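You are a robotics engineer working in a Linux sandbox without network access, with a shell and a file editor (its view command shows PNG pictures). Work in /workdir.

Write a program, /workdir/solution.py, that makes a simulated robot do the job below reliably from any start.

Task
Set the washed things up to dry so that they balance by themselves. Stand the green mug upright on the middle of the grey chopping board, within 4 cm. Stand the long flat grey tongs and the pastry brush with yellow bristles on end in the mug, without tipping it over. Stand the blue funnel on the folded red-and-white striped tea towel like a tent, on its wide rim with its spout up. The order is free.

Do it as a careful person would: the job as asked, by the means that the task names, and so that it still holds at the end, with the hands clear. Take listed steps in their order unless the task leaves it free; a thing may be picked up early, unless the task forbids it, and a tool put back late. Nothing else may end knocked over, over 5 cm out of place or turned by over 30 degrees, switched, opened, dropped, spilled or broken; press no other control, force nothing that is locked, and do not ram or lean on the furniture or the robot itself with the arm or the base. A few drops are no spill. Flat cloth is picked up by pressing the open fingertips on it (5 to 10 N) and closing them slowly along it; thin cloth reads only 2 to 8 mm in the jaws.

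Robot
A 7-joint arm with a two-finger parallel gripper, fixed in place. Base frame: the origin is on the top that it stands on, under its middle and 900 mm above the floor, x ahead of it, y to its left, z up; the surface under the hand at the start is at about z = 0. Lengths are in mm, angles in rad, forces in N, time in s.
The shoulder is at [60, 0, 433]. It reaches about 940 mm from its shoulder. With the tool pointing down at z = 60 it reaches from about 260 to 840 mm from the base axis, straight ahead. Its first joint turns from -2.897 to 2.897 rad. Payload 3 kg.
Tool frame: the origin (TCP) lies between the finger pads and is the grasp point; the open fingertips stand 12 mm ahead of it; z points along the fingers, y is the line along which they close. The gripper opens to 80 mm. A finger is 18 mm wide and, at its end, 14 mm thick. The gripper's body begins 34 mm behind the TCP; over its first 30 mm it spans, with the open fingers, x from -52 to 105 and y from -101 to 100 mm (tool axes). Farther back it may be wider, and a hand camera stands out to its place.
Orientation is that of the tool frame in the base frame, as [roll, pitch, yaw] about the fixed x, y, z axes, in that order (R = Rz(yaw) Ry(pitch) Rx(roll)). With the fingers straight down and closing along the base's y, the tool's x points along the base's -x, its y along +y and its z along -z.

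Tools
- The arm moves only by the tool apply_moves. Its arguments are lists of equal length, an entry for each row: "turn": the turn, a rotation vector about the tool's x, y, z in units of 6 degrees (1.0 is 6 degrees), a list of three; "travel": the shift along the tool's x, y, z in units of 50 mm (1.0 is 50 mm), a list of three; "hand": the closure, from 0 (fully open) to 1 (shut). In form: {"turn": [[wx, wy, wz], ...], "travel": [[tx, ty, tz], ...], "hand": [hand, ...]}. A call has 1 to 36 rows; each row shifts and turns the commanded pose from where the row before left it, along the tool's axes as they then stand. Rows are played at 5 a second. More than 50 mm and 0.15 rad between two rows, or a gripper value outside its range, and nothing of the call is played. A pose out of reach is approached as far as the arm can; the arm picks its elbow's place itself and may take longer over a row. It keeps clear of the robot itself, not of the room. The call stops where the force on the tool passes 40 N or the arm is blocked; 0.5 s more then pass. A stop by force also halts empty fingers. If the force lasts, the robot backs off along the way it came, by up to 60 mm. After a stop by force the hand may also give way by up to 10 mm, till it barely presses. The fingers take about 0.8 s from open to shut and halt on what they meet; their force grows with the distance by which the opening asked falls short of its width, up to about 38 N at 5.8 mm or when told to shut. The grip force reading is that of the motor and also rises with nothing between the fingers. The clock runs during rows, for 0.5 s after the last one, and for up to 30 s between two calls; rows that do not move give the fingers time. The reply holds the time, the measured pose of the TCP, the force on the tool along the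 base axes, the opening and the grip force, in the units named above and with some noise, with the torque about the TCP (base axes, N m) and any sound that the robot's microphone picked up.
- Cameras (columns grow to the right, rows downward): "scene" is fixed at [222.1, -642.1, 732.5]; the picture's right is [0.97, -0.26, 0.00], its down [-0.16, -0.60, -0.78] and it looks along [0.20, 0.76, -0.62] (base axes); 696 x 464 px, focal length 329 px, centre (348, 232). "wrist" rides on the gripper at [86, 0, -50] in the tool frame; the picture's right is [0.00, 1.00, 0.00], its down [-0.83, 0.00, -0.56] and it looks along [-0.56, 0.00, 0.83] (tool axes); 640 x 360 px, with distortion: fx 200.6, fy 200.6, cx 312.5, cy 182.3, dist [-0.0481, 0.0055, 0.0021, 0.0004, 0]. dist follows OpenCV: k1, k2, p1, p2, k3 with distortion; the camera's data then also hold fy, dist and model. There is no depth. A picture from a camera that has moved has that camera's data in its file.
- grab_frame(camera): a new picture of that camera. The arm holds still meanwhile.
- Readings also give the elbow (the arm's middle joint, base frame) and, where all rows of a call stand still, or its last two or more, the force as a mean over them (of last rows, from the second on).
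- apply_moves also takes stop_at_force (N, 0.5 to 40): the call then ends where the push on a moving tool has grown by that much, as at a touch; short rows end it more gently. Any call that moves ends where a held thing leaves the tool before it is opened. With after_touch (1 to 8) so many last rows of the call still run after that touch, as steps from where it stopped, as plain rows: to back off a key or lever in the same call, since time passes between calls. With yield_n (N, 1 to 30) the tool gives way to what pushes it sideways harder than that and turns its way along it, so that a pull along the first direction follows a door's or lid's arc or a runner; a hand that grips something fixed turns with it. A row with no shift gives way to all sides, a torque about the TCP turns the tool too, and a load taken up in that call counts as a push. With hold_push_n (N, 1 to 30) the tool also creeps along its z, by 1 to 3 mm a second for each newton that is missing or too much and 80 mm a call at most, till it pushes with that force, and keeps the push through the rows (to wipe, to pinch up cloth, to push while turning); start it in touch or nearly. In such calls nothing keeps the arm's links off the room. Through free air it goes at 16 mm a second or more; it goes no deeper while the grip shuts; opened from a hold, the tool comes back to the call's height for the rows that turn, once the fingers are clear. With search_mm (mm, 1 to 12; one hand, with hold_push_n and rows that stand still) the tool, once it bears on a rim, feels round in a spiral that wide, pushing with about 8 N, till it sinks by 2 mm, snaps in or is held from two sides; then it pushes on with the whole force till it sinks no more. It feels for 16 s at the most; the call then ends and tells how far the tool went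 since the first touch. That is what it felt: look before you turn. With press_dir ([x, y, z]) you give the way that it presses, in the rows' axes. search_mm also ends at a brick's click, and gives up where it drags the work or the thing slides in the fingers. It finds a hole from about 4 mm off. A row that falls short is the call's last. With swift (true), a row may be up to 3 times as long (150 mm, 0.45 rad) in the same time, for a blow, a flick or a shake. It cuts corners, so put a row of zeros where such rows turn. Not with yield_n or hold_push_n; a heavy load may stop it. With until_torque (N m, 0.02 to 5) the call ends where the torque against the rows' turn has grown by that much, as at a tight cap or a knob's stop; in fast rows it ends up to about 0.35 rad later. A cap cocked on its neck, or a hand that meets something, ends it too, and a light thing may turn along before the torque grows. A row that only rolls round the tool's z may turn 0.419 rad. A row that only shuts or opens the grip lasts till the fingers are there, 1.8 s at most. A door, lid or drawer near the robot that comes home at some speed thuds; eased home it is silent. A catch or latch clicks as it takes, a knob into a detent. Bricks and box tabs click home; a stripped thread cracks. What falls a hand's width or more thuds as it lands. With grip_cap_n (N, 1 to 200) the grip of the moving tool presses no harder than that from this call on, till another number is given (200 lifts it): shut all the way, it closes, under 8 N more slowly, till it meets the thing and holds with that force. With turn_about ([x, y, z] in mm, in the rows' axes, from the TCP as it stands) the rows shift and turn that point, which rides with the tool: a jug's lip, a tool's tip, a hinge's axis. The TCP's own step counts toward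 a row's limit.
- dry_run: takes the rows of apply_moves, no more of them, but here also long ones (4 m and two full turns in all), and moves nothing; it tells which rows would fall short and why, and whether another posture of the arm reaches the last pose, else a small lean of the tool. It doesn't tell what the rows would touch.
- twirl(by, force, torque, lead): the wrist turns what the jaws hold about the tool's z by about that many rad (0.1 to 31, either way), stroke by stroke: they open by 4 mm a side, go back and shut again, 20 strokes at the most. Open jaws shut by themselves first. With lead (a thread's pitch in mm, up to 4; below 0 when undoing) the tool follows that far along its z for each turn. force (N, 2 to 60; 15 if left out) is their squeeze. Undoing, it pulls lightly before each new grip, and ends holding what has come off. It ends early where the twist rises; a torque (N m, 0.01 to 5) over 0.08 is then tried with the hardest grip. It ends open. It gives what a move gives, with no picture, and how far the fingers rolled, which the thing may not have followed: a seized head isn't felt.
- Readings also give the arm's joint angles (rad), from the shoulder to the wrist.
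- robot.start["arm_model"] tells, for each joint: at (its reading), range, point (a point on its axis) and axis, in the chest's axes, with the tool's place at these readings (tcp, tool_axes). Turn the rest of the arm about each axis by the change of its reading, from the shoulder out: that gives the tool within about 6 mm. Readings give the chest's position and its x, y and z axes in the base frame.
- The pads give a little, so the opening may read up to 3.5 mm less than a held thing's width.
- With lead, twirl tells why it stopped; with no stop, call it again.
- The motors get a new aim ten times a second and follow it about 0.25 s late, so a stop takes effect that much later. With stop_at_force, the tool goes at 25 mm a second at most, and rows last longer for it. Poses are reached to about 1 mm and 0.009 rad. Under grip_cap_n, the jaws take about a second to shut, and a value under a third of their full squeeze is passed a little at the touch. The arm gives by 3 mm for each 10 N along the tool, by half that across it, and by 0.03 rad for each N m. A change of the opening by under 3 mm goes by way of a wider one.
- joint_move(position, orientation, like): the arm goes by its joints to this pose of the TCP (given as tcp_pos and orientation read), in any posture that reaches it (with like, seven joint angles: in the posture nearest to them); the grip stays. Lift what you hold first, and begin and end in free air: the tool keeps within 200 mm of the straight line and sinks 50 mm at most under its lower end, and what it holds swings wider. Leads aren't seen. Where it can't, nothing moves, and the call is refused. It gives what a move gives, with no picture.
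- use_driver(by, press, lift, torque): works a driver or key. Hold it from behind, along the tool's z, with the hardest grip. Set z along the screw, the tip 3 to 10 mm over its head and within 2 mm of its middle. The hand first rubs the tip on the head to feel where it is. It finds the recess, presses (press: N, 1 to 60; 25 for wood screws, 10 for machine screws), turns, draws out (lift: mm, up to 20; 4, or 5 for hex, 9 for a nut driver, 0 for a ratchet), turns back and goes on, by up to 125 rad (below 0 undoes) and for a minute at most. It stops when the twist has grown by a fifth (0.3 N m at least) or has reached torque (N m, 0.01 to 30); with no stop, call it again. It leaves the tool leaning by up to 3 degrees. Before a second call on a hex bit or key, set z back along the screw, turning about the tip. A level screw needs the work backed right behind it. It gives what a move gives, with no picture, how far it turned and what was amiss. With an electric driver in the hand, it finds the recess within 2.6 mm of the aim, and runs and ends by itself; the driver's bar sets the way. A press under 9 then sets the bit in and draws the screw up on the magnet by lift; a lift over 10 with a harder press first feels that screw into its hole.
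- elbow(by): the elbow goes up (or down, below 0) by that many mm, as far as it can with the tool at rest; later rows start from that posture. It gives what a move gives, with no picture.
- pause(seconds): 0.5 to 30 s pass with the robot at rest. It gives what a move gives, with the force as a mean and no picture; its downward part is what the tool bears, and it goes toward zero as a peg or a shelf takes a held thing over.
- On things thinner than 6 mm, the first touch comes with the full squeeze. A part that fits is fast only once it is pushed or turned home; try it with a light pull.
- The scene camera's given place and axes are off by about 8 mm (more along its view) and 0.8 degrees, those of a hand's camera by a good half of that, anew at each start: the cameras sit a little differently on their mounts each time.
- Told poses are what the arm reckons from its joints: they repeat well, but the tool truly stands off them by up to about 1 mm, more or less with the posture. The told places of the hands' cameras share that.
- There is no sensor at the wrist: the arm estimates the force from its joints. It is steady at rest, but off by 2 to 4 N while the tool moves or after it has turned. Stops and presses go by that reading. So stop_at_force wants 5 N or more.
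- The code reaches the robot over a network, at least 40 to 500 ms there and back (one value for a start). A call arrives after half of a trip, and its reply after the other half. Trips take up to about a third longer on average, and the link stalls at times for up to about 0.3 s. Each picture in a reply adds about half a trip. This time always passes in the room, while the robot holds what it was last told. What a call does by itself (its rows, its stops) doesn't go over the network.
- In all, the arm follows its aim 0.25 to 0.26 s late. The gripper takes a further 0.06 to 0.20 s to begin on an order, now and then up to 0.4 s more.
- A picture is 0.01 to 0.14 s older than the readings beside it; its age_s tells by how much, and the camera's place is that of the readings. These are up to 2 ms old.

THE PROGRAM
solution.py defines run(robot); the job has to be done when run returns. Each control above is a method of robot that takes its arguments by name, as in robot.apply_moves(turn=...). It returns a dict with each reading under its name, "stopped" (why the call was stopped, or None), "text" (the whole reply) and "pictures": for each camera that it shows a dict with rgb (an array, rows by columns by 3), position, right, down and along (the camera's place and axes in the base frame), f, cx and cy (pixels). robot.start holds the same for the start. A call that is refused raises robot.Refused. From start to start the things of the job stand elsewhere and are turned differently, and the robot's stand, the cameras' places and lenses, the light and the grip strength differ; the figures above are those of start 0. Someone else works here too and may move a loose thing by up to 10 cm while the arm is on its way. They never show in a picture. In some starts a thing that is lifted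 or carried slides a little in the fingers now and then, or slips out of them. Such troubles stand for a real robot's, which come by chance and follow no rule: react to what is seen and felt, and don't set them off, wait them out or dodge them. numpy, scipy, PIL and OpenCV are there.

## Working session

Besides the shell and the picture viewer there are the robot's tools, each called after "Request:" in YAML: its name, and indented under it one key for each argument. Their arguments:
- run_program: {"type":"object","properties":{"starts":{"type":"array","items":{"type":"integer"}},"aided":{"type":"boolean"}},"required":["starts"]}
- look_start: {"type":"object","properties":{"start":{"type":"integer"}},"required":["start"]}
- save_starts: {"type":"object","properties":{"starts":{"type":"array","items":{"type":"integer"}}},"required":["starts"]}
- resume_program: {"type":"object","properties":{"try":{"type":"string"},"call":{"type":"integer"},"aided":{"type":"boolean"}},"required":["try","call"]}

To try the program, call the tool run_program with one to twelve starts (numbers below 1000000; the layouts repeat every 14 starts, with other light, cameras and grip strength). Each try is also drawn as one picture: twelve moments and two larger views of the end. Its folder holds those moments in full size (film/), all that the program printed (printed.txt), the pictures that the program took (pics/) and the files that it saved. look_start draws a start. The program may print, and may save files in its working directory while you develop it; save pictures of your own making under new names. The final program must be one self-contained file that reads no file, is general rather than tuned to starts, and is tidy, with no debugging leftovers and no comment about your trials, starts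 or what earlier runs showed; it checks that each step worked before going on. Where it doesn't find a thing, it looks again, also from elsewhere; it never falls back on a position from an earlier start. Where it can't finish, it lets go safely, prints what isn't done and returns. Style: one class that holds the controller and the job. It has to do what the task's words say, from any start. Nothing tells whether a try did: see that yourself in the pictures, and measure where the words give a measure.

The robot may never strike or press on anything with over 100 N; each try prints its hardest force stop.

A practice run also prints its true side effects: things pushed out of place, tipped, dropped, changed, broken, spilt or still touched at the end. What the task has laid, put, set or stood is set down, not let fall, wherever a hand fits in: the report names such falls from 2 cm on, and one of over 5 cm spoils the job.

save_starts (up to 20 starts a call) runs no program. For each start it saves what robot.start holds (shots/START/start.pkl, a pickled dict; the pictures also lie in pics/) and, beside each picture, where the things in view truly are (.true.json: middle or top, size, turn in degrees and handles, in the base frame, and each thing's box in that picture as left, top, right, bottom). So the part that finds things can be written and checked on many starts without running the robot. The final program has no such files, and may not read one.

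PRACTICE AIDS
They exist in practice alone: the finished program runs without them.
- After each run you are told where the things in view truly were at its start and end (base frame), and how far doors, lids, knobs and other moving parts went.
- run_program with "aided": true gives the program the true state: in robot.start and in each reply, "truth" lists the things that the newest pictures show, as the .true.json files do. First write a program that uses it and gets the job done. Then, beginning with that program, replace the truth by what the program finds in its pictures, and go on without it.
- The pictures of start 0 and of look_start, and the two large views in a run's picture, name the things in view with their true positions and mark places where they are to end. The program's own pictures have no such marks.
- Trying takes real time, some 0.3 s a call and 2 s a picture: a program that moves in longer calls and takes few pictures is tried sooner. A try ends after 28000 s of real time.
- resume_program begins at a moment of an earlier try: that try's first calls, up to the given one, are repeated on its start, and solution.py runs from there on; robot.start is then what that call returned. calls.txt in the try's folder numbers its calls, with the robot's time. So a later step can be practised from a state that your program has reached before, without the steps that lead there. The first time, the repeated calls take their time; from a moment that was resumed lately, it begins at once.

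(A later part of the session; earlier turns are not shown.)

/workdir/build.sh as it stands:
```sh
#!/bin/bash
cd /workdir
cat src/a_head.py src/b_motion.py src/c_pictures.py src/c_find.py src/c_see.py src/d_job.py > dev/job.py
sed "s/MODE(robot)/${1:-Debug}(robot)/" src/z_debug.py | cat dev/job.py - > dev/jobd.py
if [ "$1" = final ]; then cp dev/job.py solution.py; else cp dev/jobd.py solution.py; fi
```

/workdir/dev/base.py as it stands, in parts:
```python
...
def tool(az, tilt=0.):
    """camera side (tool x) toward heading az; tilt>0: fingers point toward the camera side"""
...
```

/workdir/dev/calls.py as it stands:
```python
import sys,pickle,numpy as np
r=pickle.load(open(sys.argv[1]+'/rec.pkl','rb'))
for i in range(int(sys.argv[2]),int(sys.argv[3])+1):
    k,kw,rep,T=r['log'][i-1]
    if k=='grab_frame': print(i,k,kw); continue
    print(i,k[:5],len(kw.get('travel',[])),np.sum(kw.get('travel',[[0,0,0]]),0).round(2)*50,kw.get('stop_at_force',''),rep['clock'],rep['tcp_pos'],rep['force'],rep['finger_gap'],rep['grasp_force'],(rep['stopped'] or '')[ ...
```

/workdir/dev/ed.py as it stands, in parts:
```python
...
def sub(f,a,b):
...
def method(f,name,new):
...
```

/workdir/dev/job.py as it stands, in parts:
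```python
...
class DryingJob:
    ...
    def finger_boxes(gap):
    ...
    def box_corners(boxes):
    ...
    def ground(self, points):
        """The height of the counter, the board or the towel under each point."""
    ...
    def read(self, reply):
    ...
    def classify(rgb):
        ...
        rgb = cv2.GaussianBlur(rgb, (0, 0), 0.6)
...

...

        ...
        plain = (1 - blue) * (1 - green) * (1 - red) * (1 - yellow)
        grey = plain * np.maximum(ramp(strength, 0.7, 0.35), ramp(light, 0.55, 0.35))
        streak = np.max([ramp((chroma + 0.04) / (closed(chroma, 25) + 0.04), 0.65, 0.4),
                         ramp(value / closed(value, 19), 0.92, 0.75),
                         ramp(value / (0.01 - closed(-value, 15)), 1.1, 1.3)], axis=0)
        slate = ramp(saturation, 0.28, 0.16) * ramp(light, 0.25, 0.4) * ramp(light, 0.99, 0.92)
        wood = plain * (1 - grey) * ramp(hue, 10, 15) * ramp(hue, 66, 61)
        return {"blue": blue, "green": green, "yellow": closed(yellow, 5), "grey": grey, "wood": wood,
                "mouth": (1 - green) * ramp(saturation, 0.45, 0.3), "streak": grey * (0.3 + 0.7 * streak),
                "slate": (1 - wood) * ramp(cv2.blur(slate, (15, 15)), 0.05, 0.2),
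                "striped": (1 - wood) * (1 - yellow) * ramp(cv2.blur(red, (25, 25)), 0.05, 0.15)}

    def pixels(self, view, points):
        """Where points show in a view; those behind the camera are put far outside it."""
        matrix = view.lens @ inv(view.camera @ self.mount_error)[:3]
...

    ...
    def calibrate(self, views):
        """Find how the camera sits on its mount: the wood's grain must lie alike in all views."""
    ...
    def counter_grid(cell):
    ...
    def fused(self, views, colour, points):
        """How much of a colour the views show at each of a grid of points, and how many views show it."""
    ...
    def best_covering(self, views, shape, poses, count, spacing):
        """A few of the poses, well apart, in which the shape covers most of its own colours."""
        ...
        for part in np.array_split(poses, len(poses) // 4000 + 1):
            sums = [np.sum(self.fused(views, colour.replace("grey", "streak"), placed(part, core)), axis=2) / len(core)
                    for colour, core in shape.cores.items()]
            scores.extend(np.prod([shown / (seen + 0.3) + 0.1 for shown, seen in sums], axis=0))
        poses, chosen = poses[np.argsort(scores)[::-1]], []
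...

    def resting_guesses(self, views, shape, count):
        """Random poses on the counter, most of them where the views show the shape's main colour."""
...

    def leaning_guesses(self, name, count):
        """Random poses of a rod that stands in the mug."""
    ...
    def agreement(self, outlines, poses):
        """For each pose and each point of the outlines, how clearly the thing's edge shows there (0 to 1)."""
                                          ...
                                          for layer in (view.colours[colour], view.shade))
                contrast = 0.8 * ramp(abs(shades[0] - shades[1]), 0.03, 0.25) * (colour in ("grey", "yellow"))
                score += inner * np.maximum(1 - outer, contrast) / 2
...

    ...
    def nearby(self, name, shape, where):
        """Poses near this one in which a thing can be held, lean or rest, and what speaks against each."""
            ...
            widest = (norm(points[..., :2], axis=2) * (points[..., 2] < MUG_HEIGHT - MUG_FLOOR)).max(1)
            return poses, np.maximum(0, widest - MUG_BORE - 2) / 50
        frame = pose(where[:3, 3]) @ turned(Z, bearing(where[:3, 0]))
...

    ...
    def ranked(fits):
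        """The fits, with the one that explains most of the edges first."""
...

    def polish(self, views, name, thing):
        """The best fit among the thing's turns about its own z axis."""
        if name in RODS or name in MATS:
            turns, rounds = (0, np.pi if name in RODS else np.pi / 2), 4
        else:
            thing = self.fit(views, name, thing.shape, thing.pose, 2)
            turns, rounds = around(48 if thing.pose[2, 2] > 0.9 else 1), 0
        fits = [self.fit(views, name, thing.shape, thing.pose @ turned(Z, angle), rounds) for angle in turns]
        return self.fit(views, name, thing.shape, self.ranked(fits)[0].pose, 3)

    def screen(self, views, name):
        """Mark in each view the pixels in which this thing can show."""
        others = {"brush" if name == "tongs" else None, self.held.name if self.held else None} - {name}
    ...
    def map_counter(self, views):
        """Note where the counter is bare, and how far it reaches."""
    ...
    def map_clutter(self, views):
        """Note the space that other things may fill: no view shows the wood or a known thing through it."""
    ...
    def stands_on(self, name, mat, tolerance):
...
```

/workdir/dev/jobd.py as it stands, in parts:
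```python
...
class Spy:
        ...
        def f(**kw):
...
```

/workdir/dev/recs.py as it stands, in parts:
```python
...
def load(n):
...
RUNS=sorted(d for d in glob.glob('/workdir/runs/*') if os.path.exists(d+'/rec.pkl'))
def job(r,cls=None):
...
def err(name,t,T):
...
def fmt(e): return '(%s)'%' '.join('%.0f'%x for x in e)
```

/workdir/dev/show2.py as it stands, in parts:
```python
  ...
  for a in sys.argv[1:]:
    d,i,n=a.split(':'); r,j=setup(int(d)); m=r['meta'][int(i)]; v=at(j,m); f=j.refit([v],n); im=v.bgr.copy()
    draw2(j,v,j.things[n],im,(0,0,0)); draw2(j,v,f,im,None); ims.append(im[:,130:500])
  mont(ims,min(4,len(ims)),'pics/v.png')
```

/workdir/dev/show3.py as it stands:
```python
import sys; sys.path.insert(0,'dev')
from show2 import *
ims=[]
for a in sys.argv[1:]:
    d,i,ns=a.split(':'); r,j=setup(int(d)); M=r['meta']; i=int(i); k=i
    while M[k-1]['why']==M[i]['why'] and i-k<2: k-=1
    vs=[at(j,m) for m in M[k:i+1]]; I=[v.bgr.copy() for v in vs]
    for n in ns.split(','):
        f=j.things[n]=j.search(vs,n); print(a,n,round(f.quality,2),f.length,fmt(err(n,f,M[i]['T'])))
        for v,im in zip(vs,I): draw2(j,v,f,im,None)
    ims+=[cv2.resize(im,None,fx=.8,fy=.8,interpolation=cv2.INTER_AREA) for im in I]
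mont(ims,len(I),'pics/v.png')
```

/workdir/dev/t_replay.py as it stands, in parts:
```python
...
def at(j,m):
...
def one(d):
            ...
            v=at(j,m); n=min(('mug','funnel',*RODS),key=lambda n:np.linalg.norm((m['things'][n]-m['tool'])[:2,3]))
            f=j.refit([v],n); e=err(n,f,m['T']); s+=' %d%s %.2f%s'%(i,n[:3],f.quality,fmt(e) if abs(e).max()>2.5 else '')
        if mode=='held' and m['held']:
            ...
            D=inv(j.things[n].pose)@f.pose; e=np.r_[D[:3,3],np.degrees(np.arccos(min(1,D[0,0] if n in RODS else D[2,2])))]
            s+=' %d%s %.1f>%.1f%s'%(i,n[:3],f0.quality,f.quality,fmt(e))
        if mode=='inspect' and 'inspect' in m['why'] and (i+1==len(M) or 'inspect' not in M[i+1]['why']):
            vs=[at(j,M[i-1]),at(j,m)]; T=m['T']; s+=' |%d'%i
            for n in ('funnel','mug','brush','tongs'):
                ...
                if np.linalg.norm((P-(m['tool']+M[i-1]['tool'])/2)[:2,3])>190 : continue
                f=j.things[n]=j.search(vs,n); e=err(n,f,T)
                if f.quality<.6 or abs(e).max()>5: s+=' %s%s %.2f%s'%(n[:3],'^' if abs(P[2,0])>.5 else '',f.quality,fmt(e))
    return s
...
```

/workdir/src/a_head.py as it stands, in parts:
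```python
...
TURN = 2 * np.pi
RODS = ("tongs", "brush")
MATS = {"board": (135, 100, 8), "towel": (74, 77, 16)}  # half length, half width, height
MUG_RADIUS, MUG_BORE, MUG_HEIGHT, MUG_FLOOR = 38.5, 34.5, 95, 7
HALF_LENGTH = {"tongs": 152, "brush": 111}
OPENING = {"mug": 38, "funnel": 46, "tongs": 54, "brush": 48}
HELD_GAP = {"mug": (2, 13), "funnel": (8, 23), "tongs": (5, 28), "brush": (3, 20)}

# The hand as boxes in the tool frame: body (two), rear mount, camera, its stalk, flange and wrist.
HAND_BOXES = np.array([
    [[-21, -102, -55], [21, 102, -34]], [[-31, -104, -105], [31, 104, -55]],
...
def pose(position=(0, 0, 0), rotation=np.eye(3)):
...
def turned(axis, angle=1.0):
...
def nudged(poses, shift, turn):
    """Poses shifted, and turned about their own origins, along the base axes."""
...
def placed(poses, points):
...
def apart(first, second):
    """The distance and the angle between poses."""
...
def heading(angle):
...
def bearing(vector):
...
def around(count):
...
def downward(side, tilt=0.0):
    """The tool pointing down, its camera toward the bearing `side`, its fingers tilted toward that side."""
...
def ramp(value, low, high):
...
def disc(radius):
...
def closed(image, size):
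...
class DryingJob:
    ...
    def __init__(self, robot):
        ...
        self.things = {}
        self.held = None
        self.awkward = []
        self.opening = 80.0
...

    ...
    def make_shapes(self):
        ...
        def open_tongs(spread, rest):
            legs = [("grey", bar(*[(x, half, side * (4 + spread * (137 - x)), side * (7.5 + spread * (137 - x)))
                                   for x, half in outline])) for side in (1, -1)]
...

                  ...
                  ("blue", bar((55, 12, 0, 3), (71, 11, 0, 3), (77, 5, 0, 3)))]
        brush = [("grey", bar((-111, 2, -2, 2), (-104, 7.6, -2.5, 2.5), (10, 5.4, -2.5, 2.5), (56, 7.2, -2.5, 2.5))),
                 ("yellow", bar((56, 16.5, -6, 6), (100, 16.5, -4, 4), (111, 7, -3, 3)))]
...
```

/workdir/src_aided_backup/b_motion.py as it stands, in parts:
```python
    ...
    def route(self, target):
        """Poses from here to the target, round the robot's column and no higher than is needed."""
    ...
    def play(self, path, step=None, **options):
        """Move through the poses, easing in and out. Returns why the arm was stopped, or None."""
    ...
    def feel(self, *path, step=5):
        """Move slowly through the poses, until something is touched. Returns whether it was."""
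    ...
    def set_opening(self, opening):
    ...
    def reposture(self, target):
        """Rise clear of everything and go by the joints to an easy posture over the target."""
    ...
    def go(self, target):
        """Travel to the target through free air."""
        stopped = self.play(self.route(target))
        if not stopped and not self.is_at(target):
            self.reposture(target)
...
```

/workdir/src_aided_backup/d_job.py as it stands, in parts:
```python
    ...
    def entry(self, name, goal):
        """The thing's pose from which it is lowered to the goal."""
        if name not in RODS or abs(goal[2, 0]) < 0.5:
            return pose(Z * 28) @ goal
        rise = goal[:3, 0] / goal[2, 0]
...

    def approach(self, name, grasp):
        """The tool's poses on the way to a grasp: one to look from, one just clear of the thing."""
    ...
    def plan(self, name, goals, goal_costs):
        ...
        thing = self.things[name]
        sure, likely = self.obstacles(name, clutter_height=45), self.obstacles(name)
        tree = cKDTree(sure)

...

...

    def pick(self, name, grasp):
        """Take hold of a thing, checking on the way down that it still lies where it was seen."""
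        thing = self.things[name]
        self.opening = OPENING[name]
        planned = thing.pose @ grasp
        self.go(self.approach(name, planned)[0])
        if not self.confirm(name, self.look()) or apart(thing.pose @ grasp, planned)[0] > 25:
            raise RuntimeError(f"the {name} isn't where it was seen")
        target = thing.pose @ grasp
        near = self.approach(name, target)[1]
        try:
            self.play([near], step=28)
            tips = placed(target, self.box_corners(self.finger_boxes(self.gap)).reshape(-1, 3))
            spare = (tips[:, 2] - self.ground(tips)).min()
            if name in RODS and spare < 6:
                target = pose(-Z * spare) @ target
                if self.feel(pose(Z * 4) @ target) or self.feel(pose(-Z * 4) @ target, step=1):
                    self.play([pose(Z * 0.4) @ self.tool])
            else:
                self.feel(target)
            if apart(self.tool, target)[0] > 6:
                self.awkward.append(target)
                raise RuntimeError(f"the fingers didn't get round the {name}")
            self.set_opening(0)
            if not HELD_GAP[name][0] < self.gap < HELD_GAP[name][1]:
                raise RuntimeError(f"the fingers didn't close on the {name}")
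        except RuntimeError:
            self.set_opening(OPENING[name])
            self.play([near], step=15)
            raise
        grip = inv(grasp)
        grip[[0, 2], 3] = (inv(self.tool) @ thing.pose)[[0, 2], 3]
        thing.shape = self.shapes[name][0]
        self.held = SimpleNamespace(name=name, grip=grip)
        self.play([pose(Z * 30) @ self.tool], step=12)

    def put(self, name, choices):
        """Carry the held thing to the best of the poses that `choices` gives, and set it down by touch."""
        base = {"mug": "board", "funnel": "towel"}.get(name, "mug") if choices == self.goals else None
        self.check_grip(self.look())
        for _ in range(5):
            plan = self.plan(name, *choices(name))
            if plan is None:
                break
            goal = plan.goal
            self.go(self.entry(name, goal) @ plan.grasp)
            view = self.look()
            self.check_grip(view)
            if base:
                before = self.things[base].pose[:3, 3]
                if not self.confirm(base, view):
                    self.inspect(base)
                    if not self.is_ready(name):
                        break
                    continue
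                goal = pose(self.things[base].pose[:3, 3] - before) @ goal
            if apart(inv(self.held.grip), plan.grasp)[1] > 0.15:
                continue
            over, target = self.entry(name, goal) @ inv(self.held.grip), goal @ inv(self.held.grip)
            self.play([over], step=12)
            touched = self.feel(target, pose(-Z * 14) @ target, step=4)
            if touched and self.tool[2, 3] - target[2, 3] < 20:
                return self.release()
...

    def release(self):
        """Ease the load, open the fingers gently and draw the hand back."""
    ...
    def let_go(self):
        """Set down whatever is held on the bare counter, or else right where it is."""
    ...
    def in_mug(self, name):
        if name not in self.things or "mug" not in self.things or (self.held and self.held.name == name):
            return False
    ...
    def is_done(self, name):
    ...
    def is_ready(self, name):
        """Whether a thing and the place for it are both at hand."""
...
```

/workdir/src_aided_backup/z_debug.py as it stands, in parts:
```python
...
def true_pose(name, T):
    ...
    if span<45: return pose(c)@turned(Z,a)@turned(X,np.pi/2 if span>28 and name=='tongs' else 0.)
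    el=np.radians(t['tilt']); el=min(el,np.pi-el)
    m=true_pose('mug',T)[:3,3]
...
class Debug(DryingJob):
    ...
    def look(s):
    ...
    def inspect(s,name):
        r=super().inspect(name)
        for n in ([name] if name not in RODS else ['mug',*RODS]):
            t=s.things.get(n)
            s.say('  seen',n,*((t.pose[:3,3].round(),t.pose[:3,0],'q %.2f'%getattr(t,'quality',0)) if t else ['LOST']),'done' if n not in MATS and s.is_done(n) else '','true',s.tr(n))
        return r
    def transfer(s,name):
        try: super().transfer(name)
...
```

View /workdir/pics/v.png

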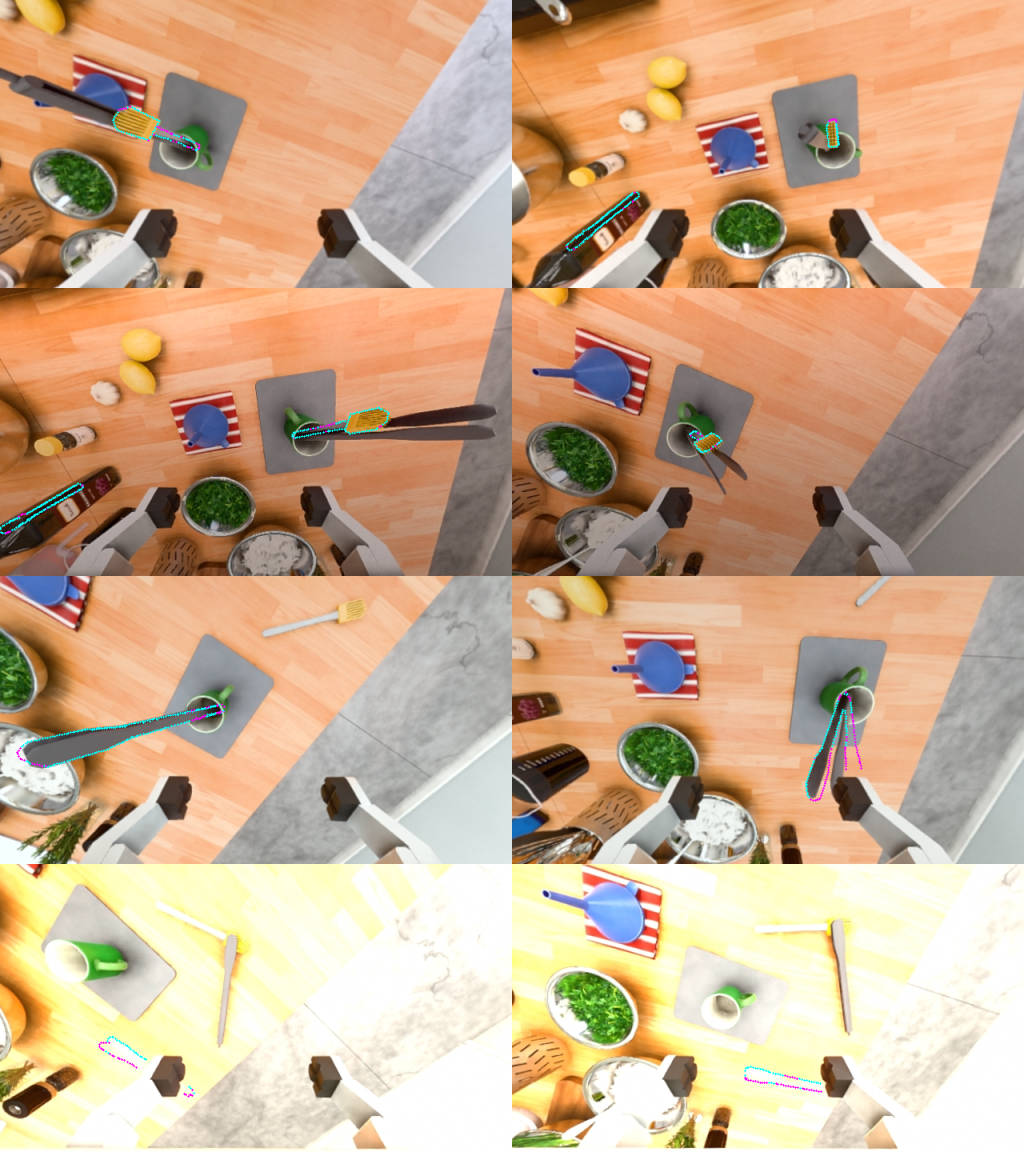

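```bash
cd /workdir && python - <<'E'
import sys,re; sys.path.insert(0,'dev')
from ed import *
s=open('src/a_head.py').read()
s=s.replace('brush = [("grey",','brush = [("pale",').replace('("grey",','("dark",')
open('src/a_head.py','w').write(s)
s=open('src/c_pictures.py').read()
a=s.index('        grey = plain *'); b=s.index('    def pixels')
s=s[:a]+'''        grey = plain * np.maximum(ramp(strength, 0.7, 0.35), ramp(light, 0.55, 0.35))
        wood = plain * (1 - grey) * ramp(hue, 10, 15) * ramp(hue, 66, 61)
        slate = ramp(saturation, 0.28, 0.16) * ramp(light, 0.25, 0.4) * ramp(light, 0.99, 0.92)
        dark = grey * ramp(light, 0.99, 0.9)
        streak = ramp((chroma + 0.04) / (closed(chroma, 25) + 0.04), 0.65, 0.4).clip(0.3)
        return {"blue": blue, "green": green, "yellow": closed(yellow, 5), "wood": wood, "pale": grey, "dark": dark,
                "pale streak": grey * np.maximum(streak, ramp(value / (0.01 - closed(-value, 15)), 1.1, 1.3)),
                "dark streak": dark * np.maximum(streak, ramp(value / closed(value, 19), 0.92, 0.75)),
                "mouth": (1 - green) * ramp(saturation, 0.45, 0.3),
                "slate": (1 - wood) * ramp(cv2.blur(slate, (15, 15)), 0.05, 0.2),
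                "striped": (1 - wood) * (1 - yellow) * ramp(cv2.blur(red, (25, 25)), 0.05, 0.15)}

'''+s[b:]
open('src/c_pictures.py','w').write(s)
s=open('src/c_find.py').read()
s=s.replace('colour.replace("grey", "streak")','TELLTALES.get(colour, colour)').replace('shown / (seen + 0.3)','shown / np.maximum(seen + 0.3, 2)')
s=s.replace('ramp(abs(shades[0] - shades[1]), 0.03, 0.25) * (colour in ("grey", "yellow"))','ramp(abs(shades[0] - shades[1]), 0.04, 0.25) * (colour in (*TELLTALES, "yellow", "mouth"))')
open('src/c_find.py','w').write(s)
sub('a_head.py','''
# The hand as boxes''','''TELLTALES = {"pale": "pale streak", "dark": "dark streak"}  # what a colour is searched by
LEAST_QUALITY = {"board": 0.45, "towel": 0.35, "funnel": 0.35, "mug": 0.38, "brush": 0.42, "tongs": 0.45}

# The hand as boxes''')
sub('c_find.py','return poses, np.maximum(0, widest - MUG_BORE - 2) / 50','return poses, np.maximum(0, widest - MUG_BORE - 1) / 50 + poses[:, 2, 3] / 400')
method('c_find.py','resting_guesses','''
    def resting_guesses(self, views, shape, area, count):
        """Random poses in an area of the counter, most of them where the views show the shape's main colour."""
        colour, core = next(iter(shape.cores.items()))
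        anchors = placed(shape.rests, core).mean(1)
        grid = self.counter_grid(5)
        shown, seen = self.fused(views, TELLTALES.get(colour, colour), grid + Z * anchors[0, 2])
        weights = ((shown / np.maximum(seen + 0.3, 2)) ** 4 * area).ravel().astype(float) + 1e-9
        spots = self.random.choice(grid.reshape(-1, 3), count, p=weights / weights.sum())
        rests = self.random.choice(pose(anchors * [-1, -1, 0]) @ shape.rests, count)
        return pose(spots) @ turned(Z, self.random.uniform(0, TURN, count)) @ rests
''')
method('c_find.py','fit','''
    def fit(self, views, name, shape, where, rounds, leash=np.inf):
        """The thing, moved from a guess (by `leash` at most) until its outline lies best on the edges in the views."""
        outlines, tether = self.outlines(views, shape, where), placed(where, shape.sparse)
        for _ in range(rounds):
            for _ in range(2):
                poses, costs = self.nearby(name, shape, where)
                costs += np.maximum(0, norm(placed(poses, shape.sparse) - tether, axis=2).max(1) - leash)
                where = poses[np.argmax(self.agreement(outlines, poses).mean(1) - costs)]
            outlines = self.outlines(views, shape, where)
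        scores = self.agreement(outlines, where[None])[0]
        return SimpleNamespace(pose=where, shape=shape, quality=scores.mean(), length=len(scores))
''')
method('c_find.py','polish','''
    def polish(self, views, name, thing):
        """The best fit among the turns and forms of a thing that look much alike."""
        shapes, turns, rounds = [thing.shape], turned(Z, [0, np.pi if name in RODS else np.pi / 2]), 3
        if name in RODS and abs(thing.pose[2, 0]) > 0.5:
            shapes, turns = self.shapes[name], np.vstack([turns, turns @ turned(X, np.pi / 2)])
        elif name in ("mug", "funnel"):
            turns, rounds = turned(Z, around(48 if thing.pose[2, 2] > 0.9 else 1)), 0
        where = self.fit(views, name, thing.shape, thing.pose, 2).pose
        best = self.ranked([self.fit(views, name, shape, where @ turn, rounds) for shape, turn in product(shapes, turns)])[0]
        return self.fit(views, name, best.shape, best.pose, 6)
''')
method('c_find.py','search','''
    def search(self, views, name, centre=None):
        """The best fit of a thing near a given point, or else anywhere in reach."""
        self.screen(views, name)
        grid = self.counter_grid(5)
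        area = cv2.dilate(self.on_counter, disc(4)) * (norm(grid - self.pivot, axis=2) < 980)
        if centre is not None:
            area *= norm((grid - centre)[..., :2], axis=2) < 280
        guesses = [(self.things[name].shape, self.things[name].pose)] if name in self.things else []
        for shape in self.shapes[name]:
            poses = self.resting_guesses(views, shape, area, 30000 if name in RODS else 8000)
            poses[:, 2, 3] += self.ground(poses[:, :3, 3]) * (name not in MATS)
            guesses += [(shape, where) for where in self.best_covering(views, shape, poses, 5, 70)]
            if name in RODS and self.stands_on("mug", "board", 200):
                poses = self.leaning_guesses(name, 20000)
                guesses += [(shape, where) for where in self.best_covering(views, shape, poses, 4, 12)]
        fits = self.ranked([self.fit(views, name, *guess, 3) for guess in guesses])
        return self.ranked([self.polish(views, name, fit) for fit in fits[:2]])[0]
''')
method('c_find.py','refit','''
    def refit(self, view, name):
        """A thing as a new view shows it, and whether it has clearly left the pose that it was thought to have."""
        self.screen([view], name)
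        thing = self.things[name]
        near = self.fit([view], name, thing.shape, thing.pose, 5, leash=6)
        far = self.fit([view], name, thing.shape, near.pose, 10)
        return (far, True) if far.quality > near.quality + 0.08 else (near, False)
''')
E
./build.sh Debug; export OMP_NUM_THREADS=1
python - <<'E'
s=open('/workdir/dev/t_replay.py').read()
s=s.replace("f=j.refit([v],n); e=err(n,f,m['T']); s+=' %d%s %.2f%s'%(i,n[:3],f.quality,fmt(e) if abs(e).max()>2.5 else '')","f,mv=j.refit(v,n); e=err(n,f,m['T'])\n            if mv or f.quality<.6 or abs(e[:2]).max()>3: s+=' %d%s %.2f%s%s'%(i,n[:3],f.quality,fmt(e),'!'*mv)")
s=s.replace("f=j.refit([v],n)\n","f,mv=j.refit(v,n)\n").replace("s+=' %d%s %.1f>%.1f%s'%(i,n[:3],f0.quality,f.quality,fmt(e))","if mv or f.quality<.6: s+=' %d%s %.2f%s%s'%(i,n[:3],f.quality,fmt(e),'!'*mv)\n            b={'mug':'board','funnel':'towel'}.get(n,'mug')\n            if np.linalg.norm((j.things[b].pose-j.things[n].pose)[:2,3])<90: f,mv=j.refit(v,b); s+=' [%s %.2f %d%s]'%(b[:2],f.quality,f.length,'!'*mv)")
s=s.replace("j.search(vs,n); e=err(n,f,T)","j.search(vs,n,j.things[n].pose[:3,3]); e=err(n,f,T)").replace("if f.quality<.6 or abs(e).max()>5: s+=' %s%s","if f.quality<.5 or abs(e).max()>7: s+=' %s%s").replace("; s+=' |%d'%i","").replace("s+=' %s%s %.2f%s'%(n[:3],","s+=' %d%s%s %.2f%s'%(i,n[:3],")
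s=s.replace("vs=[at(j,M[i-1]),at(j,m)]","vs=[at(j,x) for x in M[i-2:i+1] if x['why']==m['why']]")
open('/workdir/dev/t_replay.py','w').write(s)
s=open('/workdir/dev/show2.py').read().replace('j.refit([v],n)','j.refit(v,n)[0]'); open('/workdir/dev/show2.py','w').write(s)
s=open('/workdir/dev/show3.py').read().replace('j.search(vs,n)','j.search(vs,n,j.things[n].pose[:3,3])'); open('/workdir/dev/show3.py','w').write(s)
E
python dev/t_replay.py hover | tr '\n' ' '; echo; python dev/t_replay.py held; time python dev/t_replay.py inspect
python - <<'E'
import sys; sys.path.insert(0,'/workdir/dev')
from recs import *
from job import *
out=[]
for d in RUNS:
    r=load(d); j=job(r); L=r['log']
    for i,(k,kw,rep,T) in enumerate(L[:-2]):
        if k=='apply_moves' and rep['stopped'] and 'force' in rep['stopped'] and rep['finger_gap']>40:
            j.read(rep); z=placed(j.tool,j.box_corners(j.finger_boxes(j.gap)).reshape(-1,3))[:,2].min()
            out.append('%s%.1f/%.1f%s'%('t' if j.gap>50 else 'b',np.arccos(-j.tool[2,2]*.99999),z,'!' if '40 N' in rep['stopped'] else ''))
print(*sorted(out))
E
```

```text
140: 15ton 0.85(4 0 1 0) 141: 142: 10mug 0.13(-30 51 0 -11) 143: 10mug 0.77(-2 2 0 -1)! 144: 5fun 0.79(0 0 0 -0)! 151: 10mug 0.61(0 1 0 1)! 18ton 0.79(4 1 2 1) 146: 148: 10mug 0.01(33 -77 0 -2) 149: 152: 16: 27: 31: 33: 10mug 0.50(0 -1 0 -1) 22ton 0.75(4 -3 1 1) 38: 7: 
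140: [to 0.84 133] [bo 0.93 263] [mu 0.24 20] [mu 0.00 15]
141: [to 0.86 131] [bo 0.61 129] [mu 0.30 23] 22bru 0.58(1 1 0 1) [mu 0.00 15]
142: [to 0.85 139] [bo 0.87 207] [mu 0.00 15] [mu 0.44 27]
143: [to 0.84 134] [bo 0.57 201] [mu 0.00 15] 25bru 0.25(3 -1 -3 2) [mu 0.00 15] 30bru 0.38(2 1 -1 1) [mu 0.00 15] [mu 0.00 15]
144: [to 0.85 129] [bo 0.92 242] [mu 0.00 15] [mu 0.00 15]
151: [to 0.85 129] [bo 0.87 261] [mu 0.00 15] 25bru 0.60(3 -1 -1 0) [mu 0.51 33]
146: [to 0.82 137] [bo 0.81 247] [mu 0.29 22] [mu 0.00 15]
148: [to 0.81 140] 15mug 0.77(-2 -6 3 2)! [bo 0.90 239] [mu 0.00 15] [mu 0.27 36]
149: [to 0.84 124] [bo 0.85 258] [mu 0.00 15] [mu 0.00 15]
152: [to 0.85 131] 11mug 0.75(1 0 2 1)! [bo 0.91 231] [mu 0.13 18] 22bru 0.79(3 0 -2 13)! [mu 0.51 48]
16: [to 0.84 139] [bo 0.87 182] [mu 0.00 15] [mu 0.00 15]
27: [to 0.86 141] [bo 0.93 280] [mu 0.00 15] [mu 0.40 45]
31: [to 0.82 142] [bo 0.77 257] [mu 0.00 15] [mu 0.34 33]
33: [to 0.75 141] 12mug 0.57(-1 3 -3 1) [bo 0.57 186] [mu 0.00 15] 32bru 0.57(1 1 -2 2) [mu 0.36 52]
38: [to 0.84 130] [bo 0.90 211] [mu 0.00 15] [mu 0.40 56]
7: 6fun 0.76(-1 -1 -20 1)! 7fun 0.78(1 -1 -22 1)! [to 0.86 123] 8fun 0.78(0 0 -22 1)! [to 0.86 130] 9fun 0.81(1 0 -23 0)! [to 0.86 131] 10fun 0.81(1 0 -22 0)! [to 0.84 124] 11fun 0.80(1 1 -22 0)! [to 0.81 121] 12fun 0.79(0 1 -23 0)! [to 0.81 123] 13fun 0.75(0 0 -24 0)! 14fun 0.80(1 0 -23 0)! 15fun 0.81(1 1 -24 1)! 16fun 0.79(1 0 -23 0)! 17fun 0.82(1 -1 -29 1)! 22fun 0.69(1 -1 -10 0)! [to 0.86 134] [bo 0.70 177] [mu 0.27 22] [mu 0.00 15]
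140:
141: 24bru^ 0.63(-10 1 -6 1)
142: 22ton^ 0.63(-2 0 14 170) 27bru^ 0.68(-1 2 -2 22) 27ton^ 0.70(-4 -1 14 167)
143: 22ton^ 0.66(3 -6 10 9) 33bru^ 0.59(-1 2 -2 9)
144:
151:
146: 28bru^ 0.63(0 -1 1 27) 28ton^ 0.71(3 0 8 1)
148:
149: 29bru^ 0.67(1 4 -3 11)
152: 19ton^ 0.70(2 2 9 2) 29bru^ 0.52(1 -18 -1 156)
16: 19ton^ 0.64(-8 0 12 171) 24bru^ 0.67(0 -4 -3 13)
27: 19ton^ 0.68(4 -6 10 10) 24bru^ 0.69(1 3 -3 13)
31: 24bru^ 0.65(1 3 -1 8) 24ton^ 0.60(4 -7 9 9)
33: 18ton 0.41(-74 -1 -3 2) 21ton 0.62(-16 -2 1 2) 29ton^ 0.54(-5 4 8 169) 34bru^ 0.63(3 7 -8 24) 34ton^ 0.59(-8 7 7 170)
38: 24bru^ 0.65(-1 -1 -2 9) 24ton^ 0.72(2 12 11 7)
7: 34ton^ 0.62(-7 2 13 171) 48bru^ 0.71(-1 -7 -3 26)
b0.2/-0.1 b0.2/0.3! b0.2/0.4 b0.2/0.6 b0.2/0.7 b0.2/0.8 b0.3/0.3 b0.4/0.3 b0.4/0.7 b0.5/-0.1! b0.5/0.1 b0.5/0.1 b0.5/0.1! b0.5/0.2 b0.5/0.2 b0.5/0.3 b0.5/0.3 b0.5/0.3 b0.5/0.3 b0.5/0.3 b0.5/0.4 b0.5/0.6 b0.5/0.6 b0.5/7.8 t0.2/-0.3 t0.2/0.1 t0.2/0.4 t0.2/0.4 t0.2/0.5 t0.2/0.5 t0.2/0.8 t0.2/0.9 t0.2/1.3 t0.2/1.3 t0.2/1.3 t0.2/1.4 t0.2/1.5 t0.3/0.1 t0.3/0.4 t0.3/0.6 t0.5/0.2 t0.5/0.3 t0.5/0.3
real	1m23.285s
user	2m37.490s
sys	0m0.884s
```

```bash
cd /workdir && python dev/calls.py runs/008_start7 154 216 q | grep -v grab | awk '{n=$1; sub(/^[0-9]+ /,""); print n, $0}' | sed -E 's/\[[^]]*\]//' | sed -E 's/\] \[[^]]*\] /] /' | cut -c1-150 | sed -n '1,3p;8,12p;15,22p;27,32p;38,46p'; grep "plan brush" runs/008_start7/log.txt | cut -c1-130
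```

```text
154 apply 7   206.9 [498.2, 208.5, 344.2] 79.9 0.1  [] [-0.41  0.11  0.87  2.17 -0.09  1.18  0.08]
156 apply 11   210.8 [176.5, 303.8, 131.8] 48.1 0.0  [] [ 0.14  0.48  0.84  2.63 -0.27  0.68  0.63]
158 apply 5   212.7 [177.5, 303.8, 36.0] 48.1 0.0  [] [ 0.39  0.76  0.52  2.5  -0.48  0.51  0.73]
163 apply 4   221.1 [167.8, 297.2, 45.2] 12.6 41.1  [] [ 0.38  0.73  0.54  2.54 -0.49  0.51  0.75]
166 apply 16   225.8 [274.0, 359.3, 43.4] 12.6 41.5  [] [ 0.13  0.84  0.61  2.43 -0.06  0.25  1.1 ]
169 apply 2   227.4 [273.3, 359.4, 43.3] 12.6 40.9  [] [ 0.15  0.84  0.61  2.43 -0.06  0.25  1.11]
170 apply 12  6 230.0 [272.4, 359.5, 15.2] 12.6 41.4 in row 10: the force on the tool changed b [] [ 0.19  0.91  0.55  2.38 -0.08  0.22  1.09]
171 apply 2   231.1 [272.5, 359.5, 15.2] 12.6 40.7  [] [ 0.19  0.91  0.55  2.38 -0.08  0.22  1.09]
174 apply 15   237.7 [290.8, 351.8, 230.4] 47.7 0.0  [] [-0.43  0.33  1.24  2.56  0.24  0.68  1.02]
175 apply 9   240.2 [361.7, 232.2, 344.6] 79.5 0.0  [] [-1.37  0.48  2.06  2.5  -0.4   1.21  0.35]
177 apply 7   242.7 [143.9, 369.9, 345.2] 79.5 0.0  [] [-0.91  0.36  2.27  2.51 -0.26  1.16  0.23]
179 apply 12   247.1 [249.4, 368.8, 131.1] 47.7 0.0  [] [-1.01 -0.55  2.31  2.6  -0.35  0.27 -1.04]
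181 apply 5   249.1 [248.5, 370.2, 36.5] 47.7 0.0  [] [-1.18 -0.84  2.53  2.47 -0.27  0.1  -0.98]
182 apply 6  6 250.9 [259.6, 365.2, 18.9] 47.7 0.2  [] [-1.22 -0.91  2.54  2.44 -0.27  0.05 -0.98]
183 apply 10  6 253.2 [259.9, 364.8, 15.3] 47.7 0.0 in row 8: the force on the tool changed by [] [-1.22 -0.92  2.55  2.44 -0.27  0.05 -0.98]
184 apply 2   254.3 [259.9, 364.8, 15.3] 47.7 0.2  [] [-1.22 -0.92  2.55  2.44 -0.27  0.05 -0.98]
192 apply 7   266.3 [444.7, 148.6, 344.4] 79.9 0.0  [] [-1.7   0.26  2.09  2.41 -0.23  1.16  0.19]
194 apply 18   271.9 [338.7, 329.8, 132.1] 48.1 0.1  [] [-1.42 -0.5   2.42  2.6  -0.24  0.14 -1.36]
196 apply 5   273.8 [338.2, 330.8, 36.7] 48.1 0.2  [] [-1.59 -0.8   2.63  2.47 -0.19 -0.04 -1.31]
197 apply 6  6 275.7 [346.6, 326.7, 18.4] 48.1 0.1  [] [-1.63 -0.86  2.65  2.44 -0.19 -0.07 -1.31]
198 apply 10  6 278.0 [346.4, 326.9, 15.1] 48.1 0.0 in row 8: the force on the tool changed by [] [-1.64 -0.87  2.66  2.43 -0.19 -0.07 -1.31]
199 apply 2   279.1 [346.4, 326.9, 15.1] 48.1 0.1  [] [-1.64 -0.87  2.66  2.43 -0.19 -0.07 -1.31]
209 apply 2   299.5 [573.0, 55.6, 149.6] 13.7 41.4  [] [-2.57 -1.04  2.27  1.76  1.27  1.87 -2.94]
210 apply 2   301.0 [573.1, 55.6, 149.6] 20.0 0.1  [] [-2.57 -1.04  2.27  1.76  1.27  1.87 -2.94]
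211 apply 2   302.3 [573.1, 55.6, 149.5] 47.7 0.1  [] [-2.57 -1.04  2.27  1.76  1.27  1.87 -2.94]
212 apply 15   306.0 [590.1, 25.4, 351.0] 47.7 0.1  [] [-2.52 -0.76  2.06  1.71  1.1   2.1  -2.76]
213 apply 19   310.5 [529.1, -74.6, 345.5] 79.9 0.1  [] [-1.94 -1.25  1.41  2.11  1.03  1.75 -0.78]
215 apply 7   312.9 [497.5, 178.6, 344.7] 79.9 0.1  [] [-1.4  -1.3   1.39  2.11  1.05  1.78 -0.8 ]
[155 207s] plan brush None 288
[155 207s] plan brush cost 1.6 at [15.  0. 10.] tilt 0.50 -> 0.50 wrist 0.6 -> 1.4 axis [-0.92  0.39  0.  ] cpu 0.2
[165 221s] plan brush cost 1.2 at [15. -0. 10.] tilt 0.50 -> 0.50 wrist 0.6 -> 1.4 axis [-0.92  0.39 -0.  ] cpu 0.1
[178 243s] plan brush cost 3.3 at [30.  0. 10.] tilt 0.50 -> 0.87 wrist -1.7 -> -2.0 axis [-0.1   0.17  0.98] cpu 0.6
[188 257s] plan brush cost 2.5 at [30.  0. 10.] tilt 0.50 -> 0.87 wrist -1.7 -> -2.0 axis [-0.1   0.17  0.98] cpu 0.1
[193 266s] plan brush cost 3.3 at [30.  0. 10.] tilt 0.35 -> 1.02 wrist -1.8 -> -2.0 axis [-0.1   0.17  0.98] cpu 0.6
[203 282s] plan brush cost 2.7 at [30. -0. 10.] tilt 0.35 -> 1.02 wrist -1.8 -> -2.0 axis [-0.1   0.17  0.98] cpu 0.1
```

```bash
cd /workdir && cat > src/c_see.py <<'E'
    # ------------------------------------------------------------------ looking round

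    def viewpoint(self, angle, radius, height, tilt, wrist=0.0):
        return pose(self.pivot + heading(angle) * radius + Z * height) @ downward(angle + np.pi - wrist, tilt)

    def viewpoints(self, point):
        """Three poses from which the hand's camera sees a point: from the right, the middle and the left."""
        offset = point - self.pivot
        reach = norm(offset[:2])
        radius = np.clip(reach, 400, 590)
        places = [(-140, radius), (0, radius - 130 if radius > 500 else radius + 90), (140, radius)]
        return [self.viewpoint(bearing(offset) + side / out, out, 370, np.clip(0.5 - np.arctan2(reach - out, 400), 0, 0.45))
                for side, out in places]

    def look_from(self, tools):
        """Views from these poses, beginning at the nearer end, with the hand open."""
        self.opening, views = 80.0, []
        for tool in tools if apart(tools[0], self.tool)[0] < apart(tools[-1], self.tool)[0] else tools[::-1]:
            try:
                self.go(tool)
            except (RuntimeError, self.robot.Refused) as trouble:
                print(f"Looking from where the arm got to: {trouble}.")
            views.append(self.look())
        return views

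    def find(self, views, name, centre=None):
        """Note where the views show a thing. Returns whether they do."""
        thing = self.search(views, name, centre)
        if thing.quality < LEAST_QUALITY[name]:
            return False
        self.things[name] = thing
        self.doubtful.discard(name)
        return True

    def survey(self):
        """Look over the counter for the things in doubt, from further places as long as one is missing."""
        self.play([pose(Z * max(0, 370 - self.tool[2, 3])) @ self.tool])
        views, mapped = [], self.on_counter is not None
        for angles, radius, tilt in (((-0.65, 0.15, 0.95), 480, 0.45), ((-0.6, -0.1, 0.4, 0.9), 600, 0.25),
                                     ((-1.0, -0.2, 0.6, 1.4), 420, 0.55)):
            views += self.look_from([self.viewpoint(angle, radius, 380, tilt) for angle in angles])
            if self.on_counter is None:
                views += self.look_from([self.viewpoint(0.45, 520, 300, 0.35, wrist=-1.5)])
                views += self.look_from([self.viewpoint(0.45, 520, 215, 0.3, wrist=-2.9)])
            if not mapped:
                self.calibrate(views)
                self.map_counter(views)
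            for name in self.shapes:
                if name in self.doubtful:
                    self.find(views, name)
            if not self.doubtful:
                break
        for name in self.doubtful:
            print(f"The {name} can't be found.")
            self.things.pop(name, None)
        self.doubtful.clear()
        if not mapped:
            self.map_clutter(views)

    def inspect(self, name):
        """Look at the place of a thing in doubt, and at the others in doubt there; if need be, everywhere."""
        centre = self.things[name].pose[:3, 3]
        views = self.look_from(self.viewpoints(centre))
        names = [other for other in self.shapes
                 if other in self.doubtful and norm((self.things[other].pose[:3, 3] - centre)[:2]) < 150]
        if not all([self.find(views, other, centre) for other in names]):
            self.survey()

    def confirm(self, view, name):
        """Whether a view bears out where a thing lies; small errors are put right."""
        thing = self.things[name]
        seen, _ = self.refit(view, name)
        if seen.quality < LEAST_QUALITY[name] or apart(seen.pose, thing.pose)[0] > 20:
            self.doubtful.add(name)
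            return False
        thing.pose = nudged(thing.pose, (seen.pose - thing.pose)[:3, 3] * [1, 1, 0],
                            Z * bearing(seen.pose[:3, :3] @ thing.pose[0, :3]))
        return True

    def check_grip(self):
        """Look whether the held thing has slid or turned in the fingers, and note how. Returns the view."""
        view, name = self.look(), self.held.name
        seen, moved = self.refit(view, name)
        if moved and seen.quality > 0.55:
            self.things[name].pose, self.held.grip = seen.pose, inv(self.tool) @ seen.pose
        return view

E
python - <<'E'
import sys,re; sys.path.insert(0,'dev')
from ed import *
sub('a_head.py','''        self.held = None
''','''        self.doubtful = set(self.shapes)
        self.held = None
''')
sub('b_motion.py','''        stopped = self.play(self.route(target))
        if not stopped and''','''        if abs(self.joints[2]) > 1.2 and not self.held:
            self.reposture(target)
        stopped = self.play(self.route(target))
        if not stopped and''')
sub('d_job.py','clutter_height=45','clutter_height=70')
sub('d_job.py','return pose(Z * 28) @ goal','return pose(Z * 35) @ goal')
method('d_job.py','pick','''
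    def pick(self, name, grasp):
        """Take hold of a thing, checking on the way down that it still lies where it was seen."""
        thing = self.things[name]
        self.opening = OPENING[name]
        self.go(self.approach(name, thing.pose @ grasp)[0])
        if not self.confirm(self.look(), name):
            raise RuntimeError(f"the {name} isn't where it was seen")
        target = thing.pose @ grasp
        near = self.approach(name, target)[1]
        try:
            if self.play([near], step=28):
                raise RuntimeError(f"the hand met something on its way to the {name}")
            tips = placed(target, self.box_corners(self.finger_boxes(self.gap)).reshape(-1, 3))
            spare = (tips[:, 2] - self.ground(tips)).min()
            if name in RODS and spare < 6:
                target = pose(Z * (1.1 - spare)) @ target
            if not self.feel(pose(Z * 4) @ target):
                self.feel(target, step=1.5)
            if apart(self.tool, target)[0] > 6:
                self.awkward.append(target)
                raise RuntimeError(f"the fingers didn't get round the {name}")
            self.set_opening(0)
            if not HELD_GAP[name][0] < self.gap < HELD_GAP[name][1]:
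                raise RuntimeError(f"the fingers didn't close on the {name}")
        except RuntimeError:
            self.set_opening(OPENING[name])
            self.play([near], step=15)
            raise
        grip = inv(grasp)
        grip[[0, 2], 3] = (inv(self.tool) @ thing.pose)[[0, 2], 3]
        thing.shape = self.shapes[name][0]
        self.held = SimpleNamespace(name=name, grip=grip)
        self.play([pose(Z * 40) @ self.tool], step=12)
''')
method('d_job.py','put','''
    def put(self, name, choices):
        """Carry the held thing to the best of the poses that `choices` gives, and set it down by touch."""
        base = BASES[name] if choices == self.goals else None
        self.check_grip()
        for _ in range(4):
            plan = self.plan(name, *choices(name))
            if plan is None:
                break
            self.go(self.entry(name, plan.goal) @ plan.grasp)
            view = self.check_grip()
            if base in MATS and not self.confirm(view, base):
                raise RuntimeError(f"the {base} isn't where it was seen")
            if apart(inv(self.held.grip), plan.grasp)[1] > 0.15:
                continue
            over, target = self.entry(name, plan.goal) @ inv(self.held.grip), plan.goal @ inv(self.held.grip)
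            self.play([over], step=12)
            touched = self.feel(target, pose(-Z * 14) @ target, step=4)
            self.check_grip()
            if touched and self.things[name].pose[2, 3] - plan.goal[2, 3] < (20 if base == "mug" else 12):
                return self.release()
            self.awkward.append(target)
            self.play([over], step=12)
        self.doubtful |= {base} - {None}
        raise RuntimeError(f"the {name} couldn't be set down in its place")
''')
method('d_job.py','run','''
    def clear_doubts(self):
        for name in self.shapes:
            if name in self.doubtful:
                self.inspect(name)

    def attempt(self, name):
        """Try once to take a thing to its place, and look at what has come of it."""
        try:
            self.transfer(name)
        except (RuntimeError, self.robot.Refused) as trouble:
            print(f"Trying again: {trouble}.")
            if self.held:
                self.let_go()
        touched = {name}
        if name == "mug" or self.in_mug(name):
            touched |= {"mug", *filter(self.in_mug, RODS)}
        self.doubtful |= touched
        self.clear_doubts()

    def run(self):
        tries = dict.fromkeys(BASES, 0)
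        self.survey()
        while True:
            name = next((n for n in BASES if not self.is_done(n) and self.is_ready(n) and tries[n] < 8), None)
            if name is None:
                break
            tries[name] += 1
            self.attempt(name)
        left = [name for name in BASES if not self.is_done(name)]
        print("Not done: " + ", ".join(left) if left else "Everything is set up to dry.")
''')
sub('d_job.py','if name not in self.things or "mug" not in self.things or (self.held and self.held.name == name):','if name not in RODS or not {name, "mug"} <= set(self.things) or (self.held and self.held.name == name):')
sub('a_head.py','''MATS = {''','''BASES = {"funnel": "towel", "mug": "board", "tongs": "mug", "brush": "mug"}  # what goes where, in this order
MATS = {''')
sub('z_debug.py','''        for n in ([name] if name not in RODS else ['mug',*RODS]):
''','''        for n in [n for n in s.shapes if n in was-s.doubtful]:
''')
sub('z_debug.py','''        r=super().inspect(name)
''','''        was=set(s.doubtful); r=super().inspect(name)
''')
sub('z_debug.py','''    def transfer(s,name):''','''    def refit(s,view,name):
        P=s.things[name].pose; f,mv=super().refit(view,name); d,a=apart(P,f.pose)
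        s.say('  refit',name,'q %.2f n %d d %.0f a %.0f'%(f.quality,f.length,d,np.degrees(a)),'MOVED'*mv); return f,mv
    def transfer(s,name):''')
sub('z_debug.py',"el=np.radians(t['tilt']); el=min(el,np.pi-el)","el=np.arcsin(min(1,(span-6)/2/HALF_LENGTH[name]))")
E
./build.sh Debug
```

```text
(no output)
```

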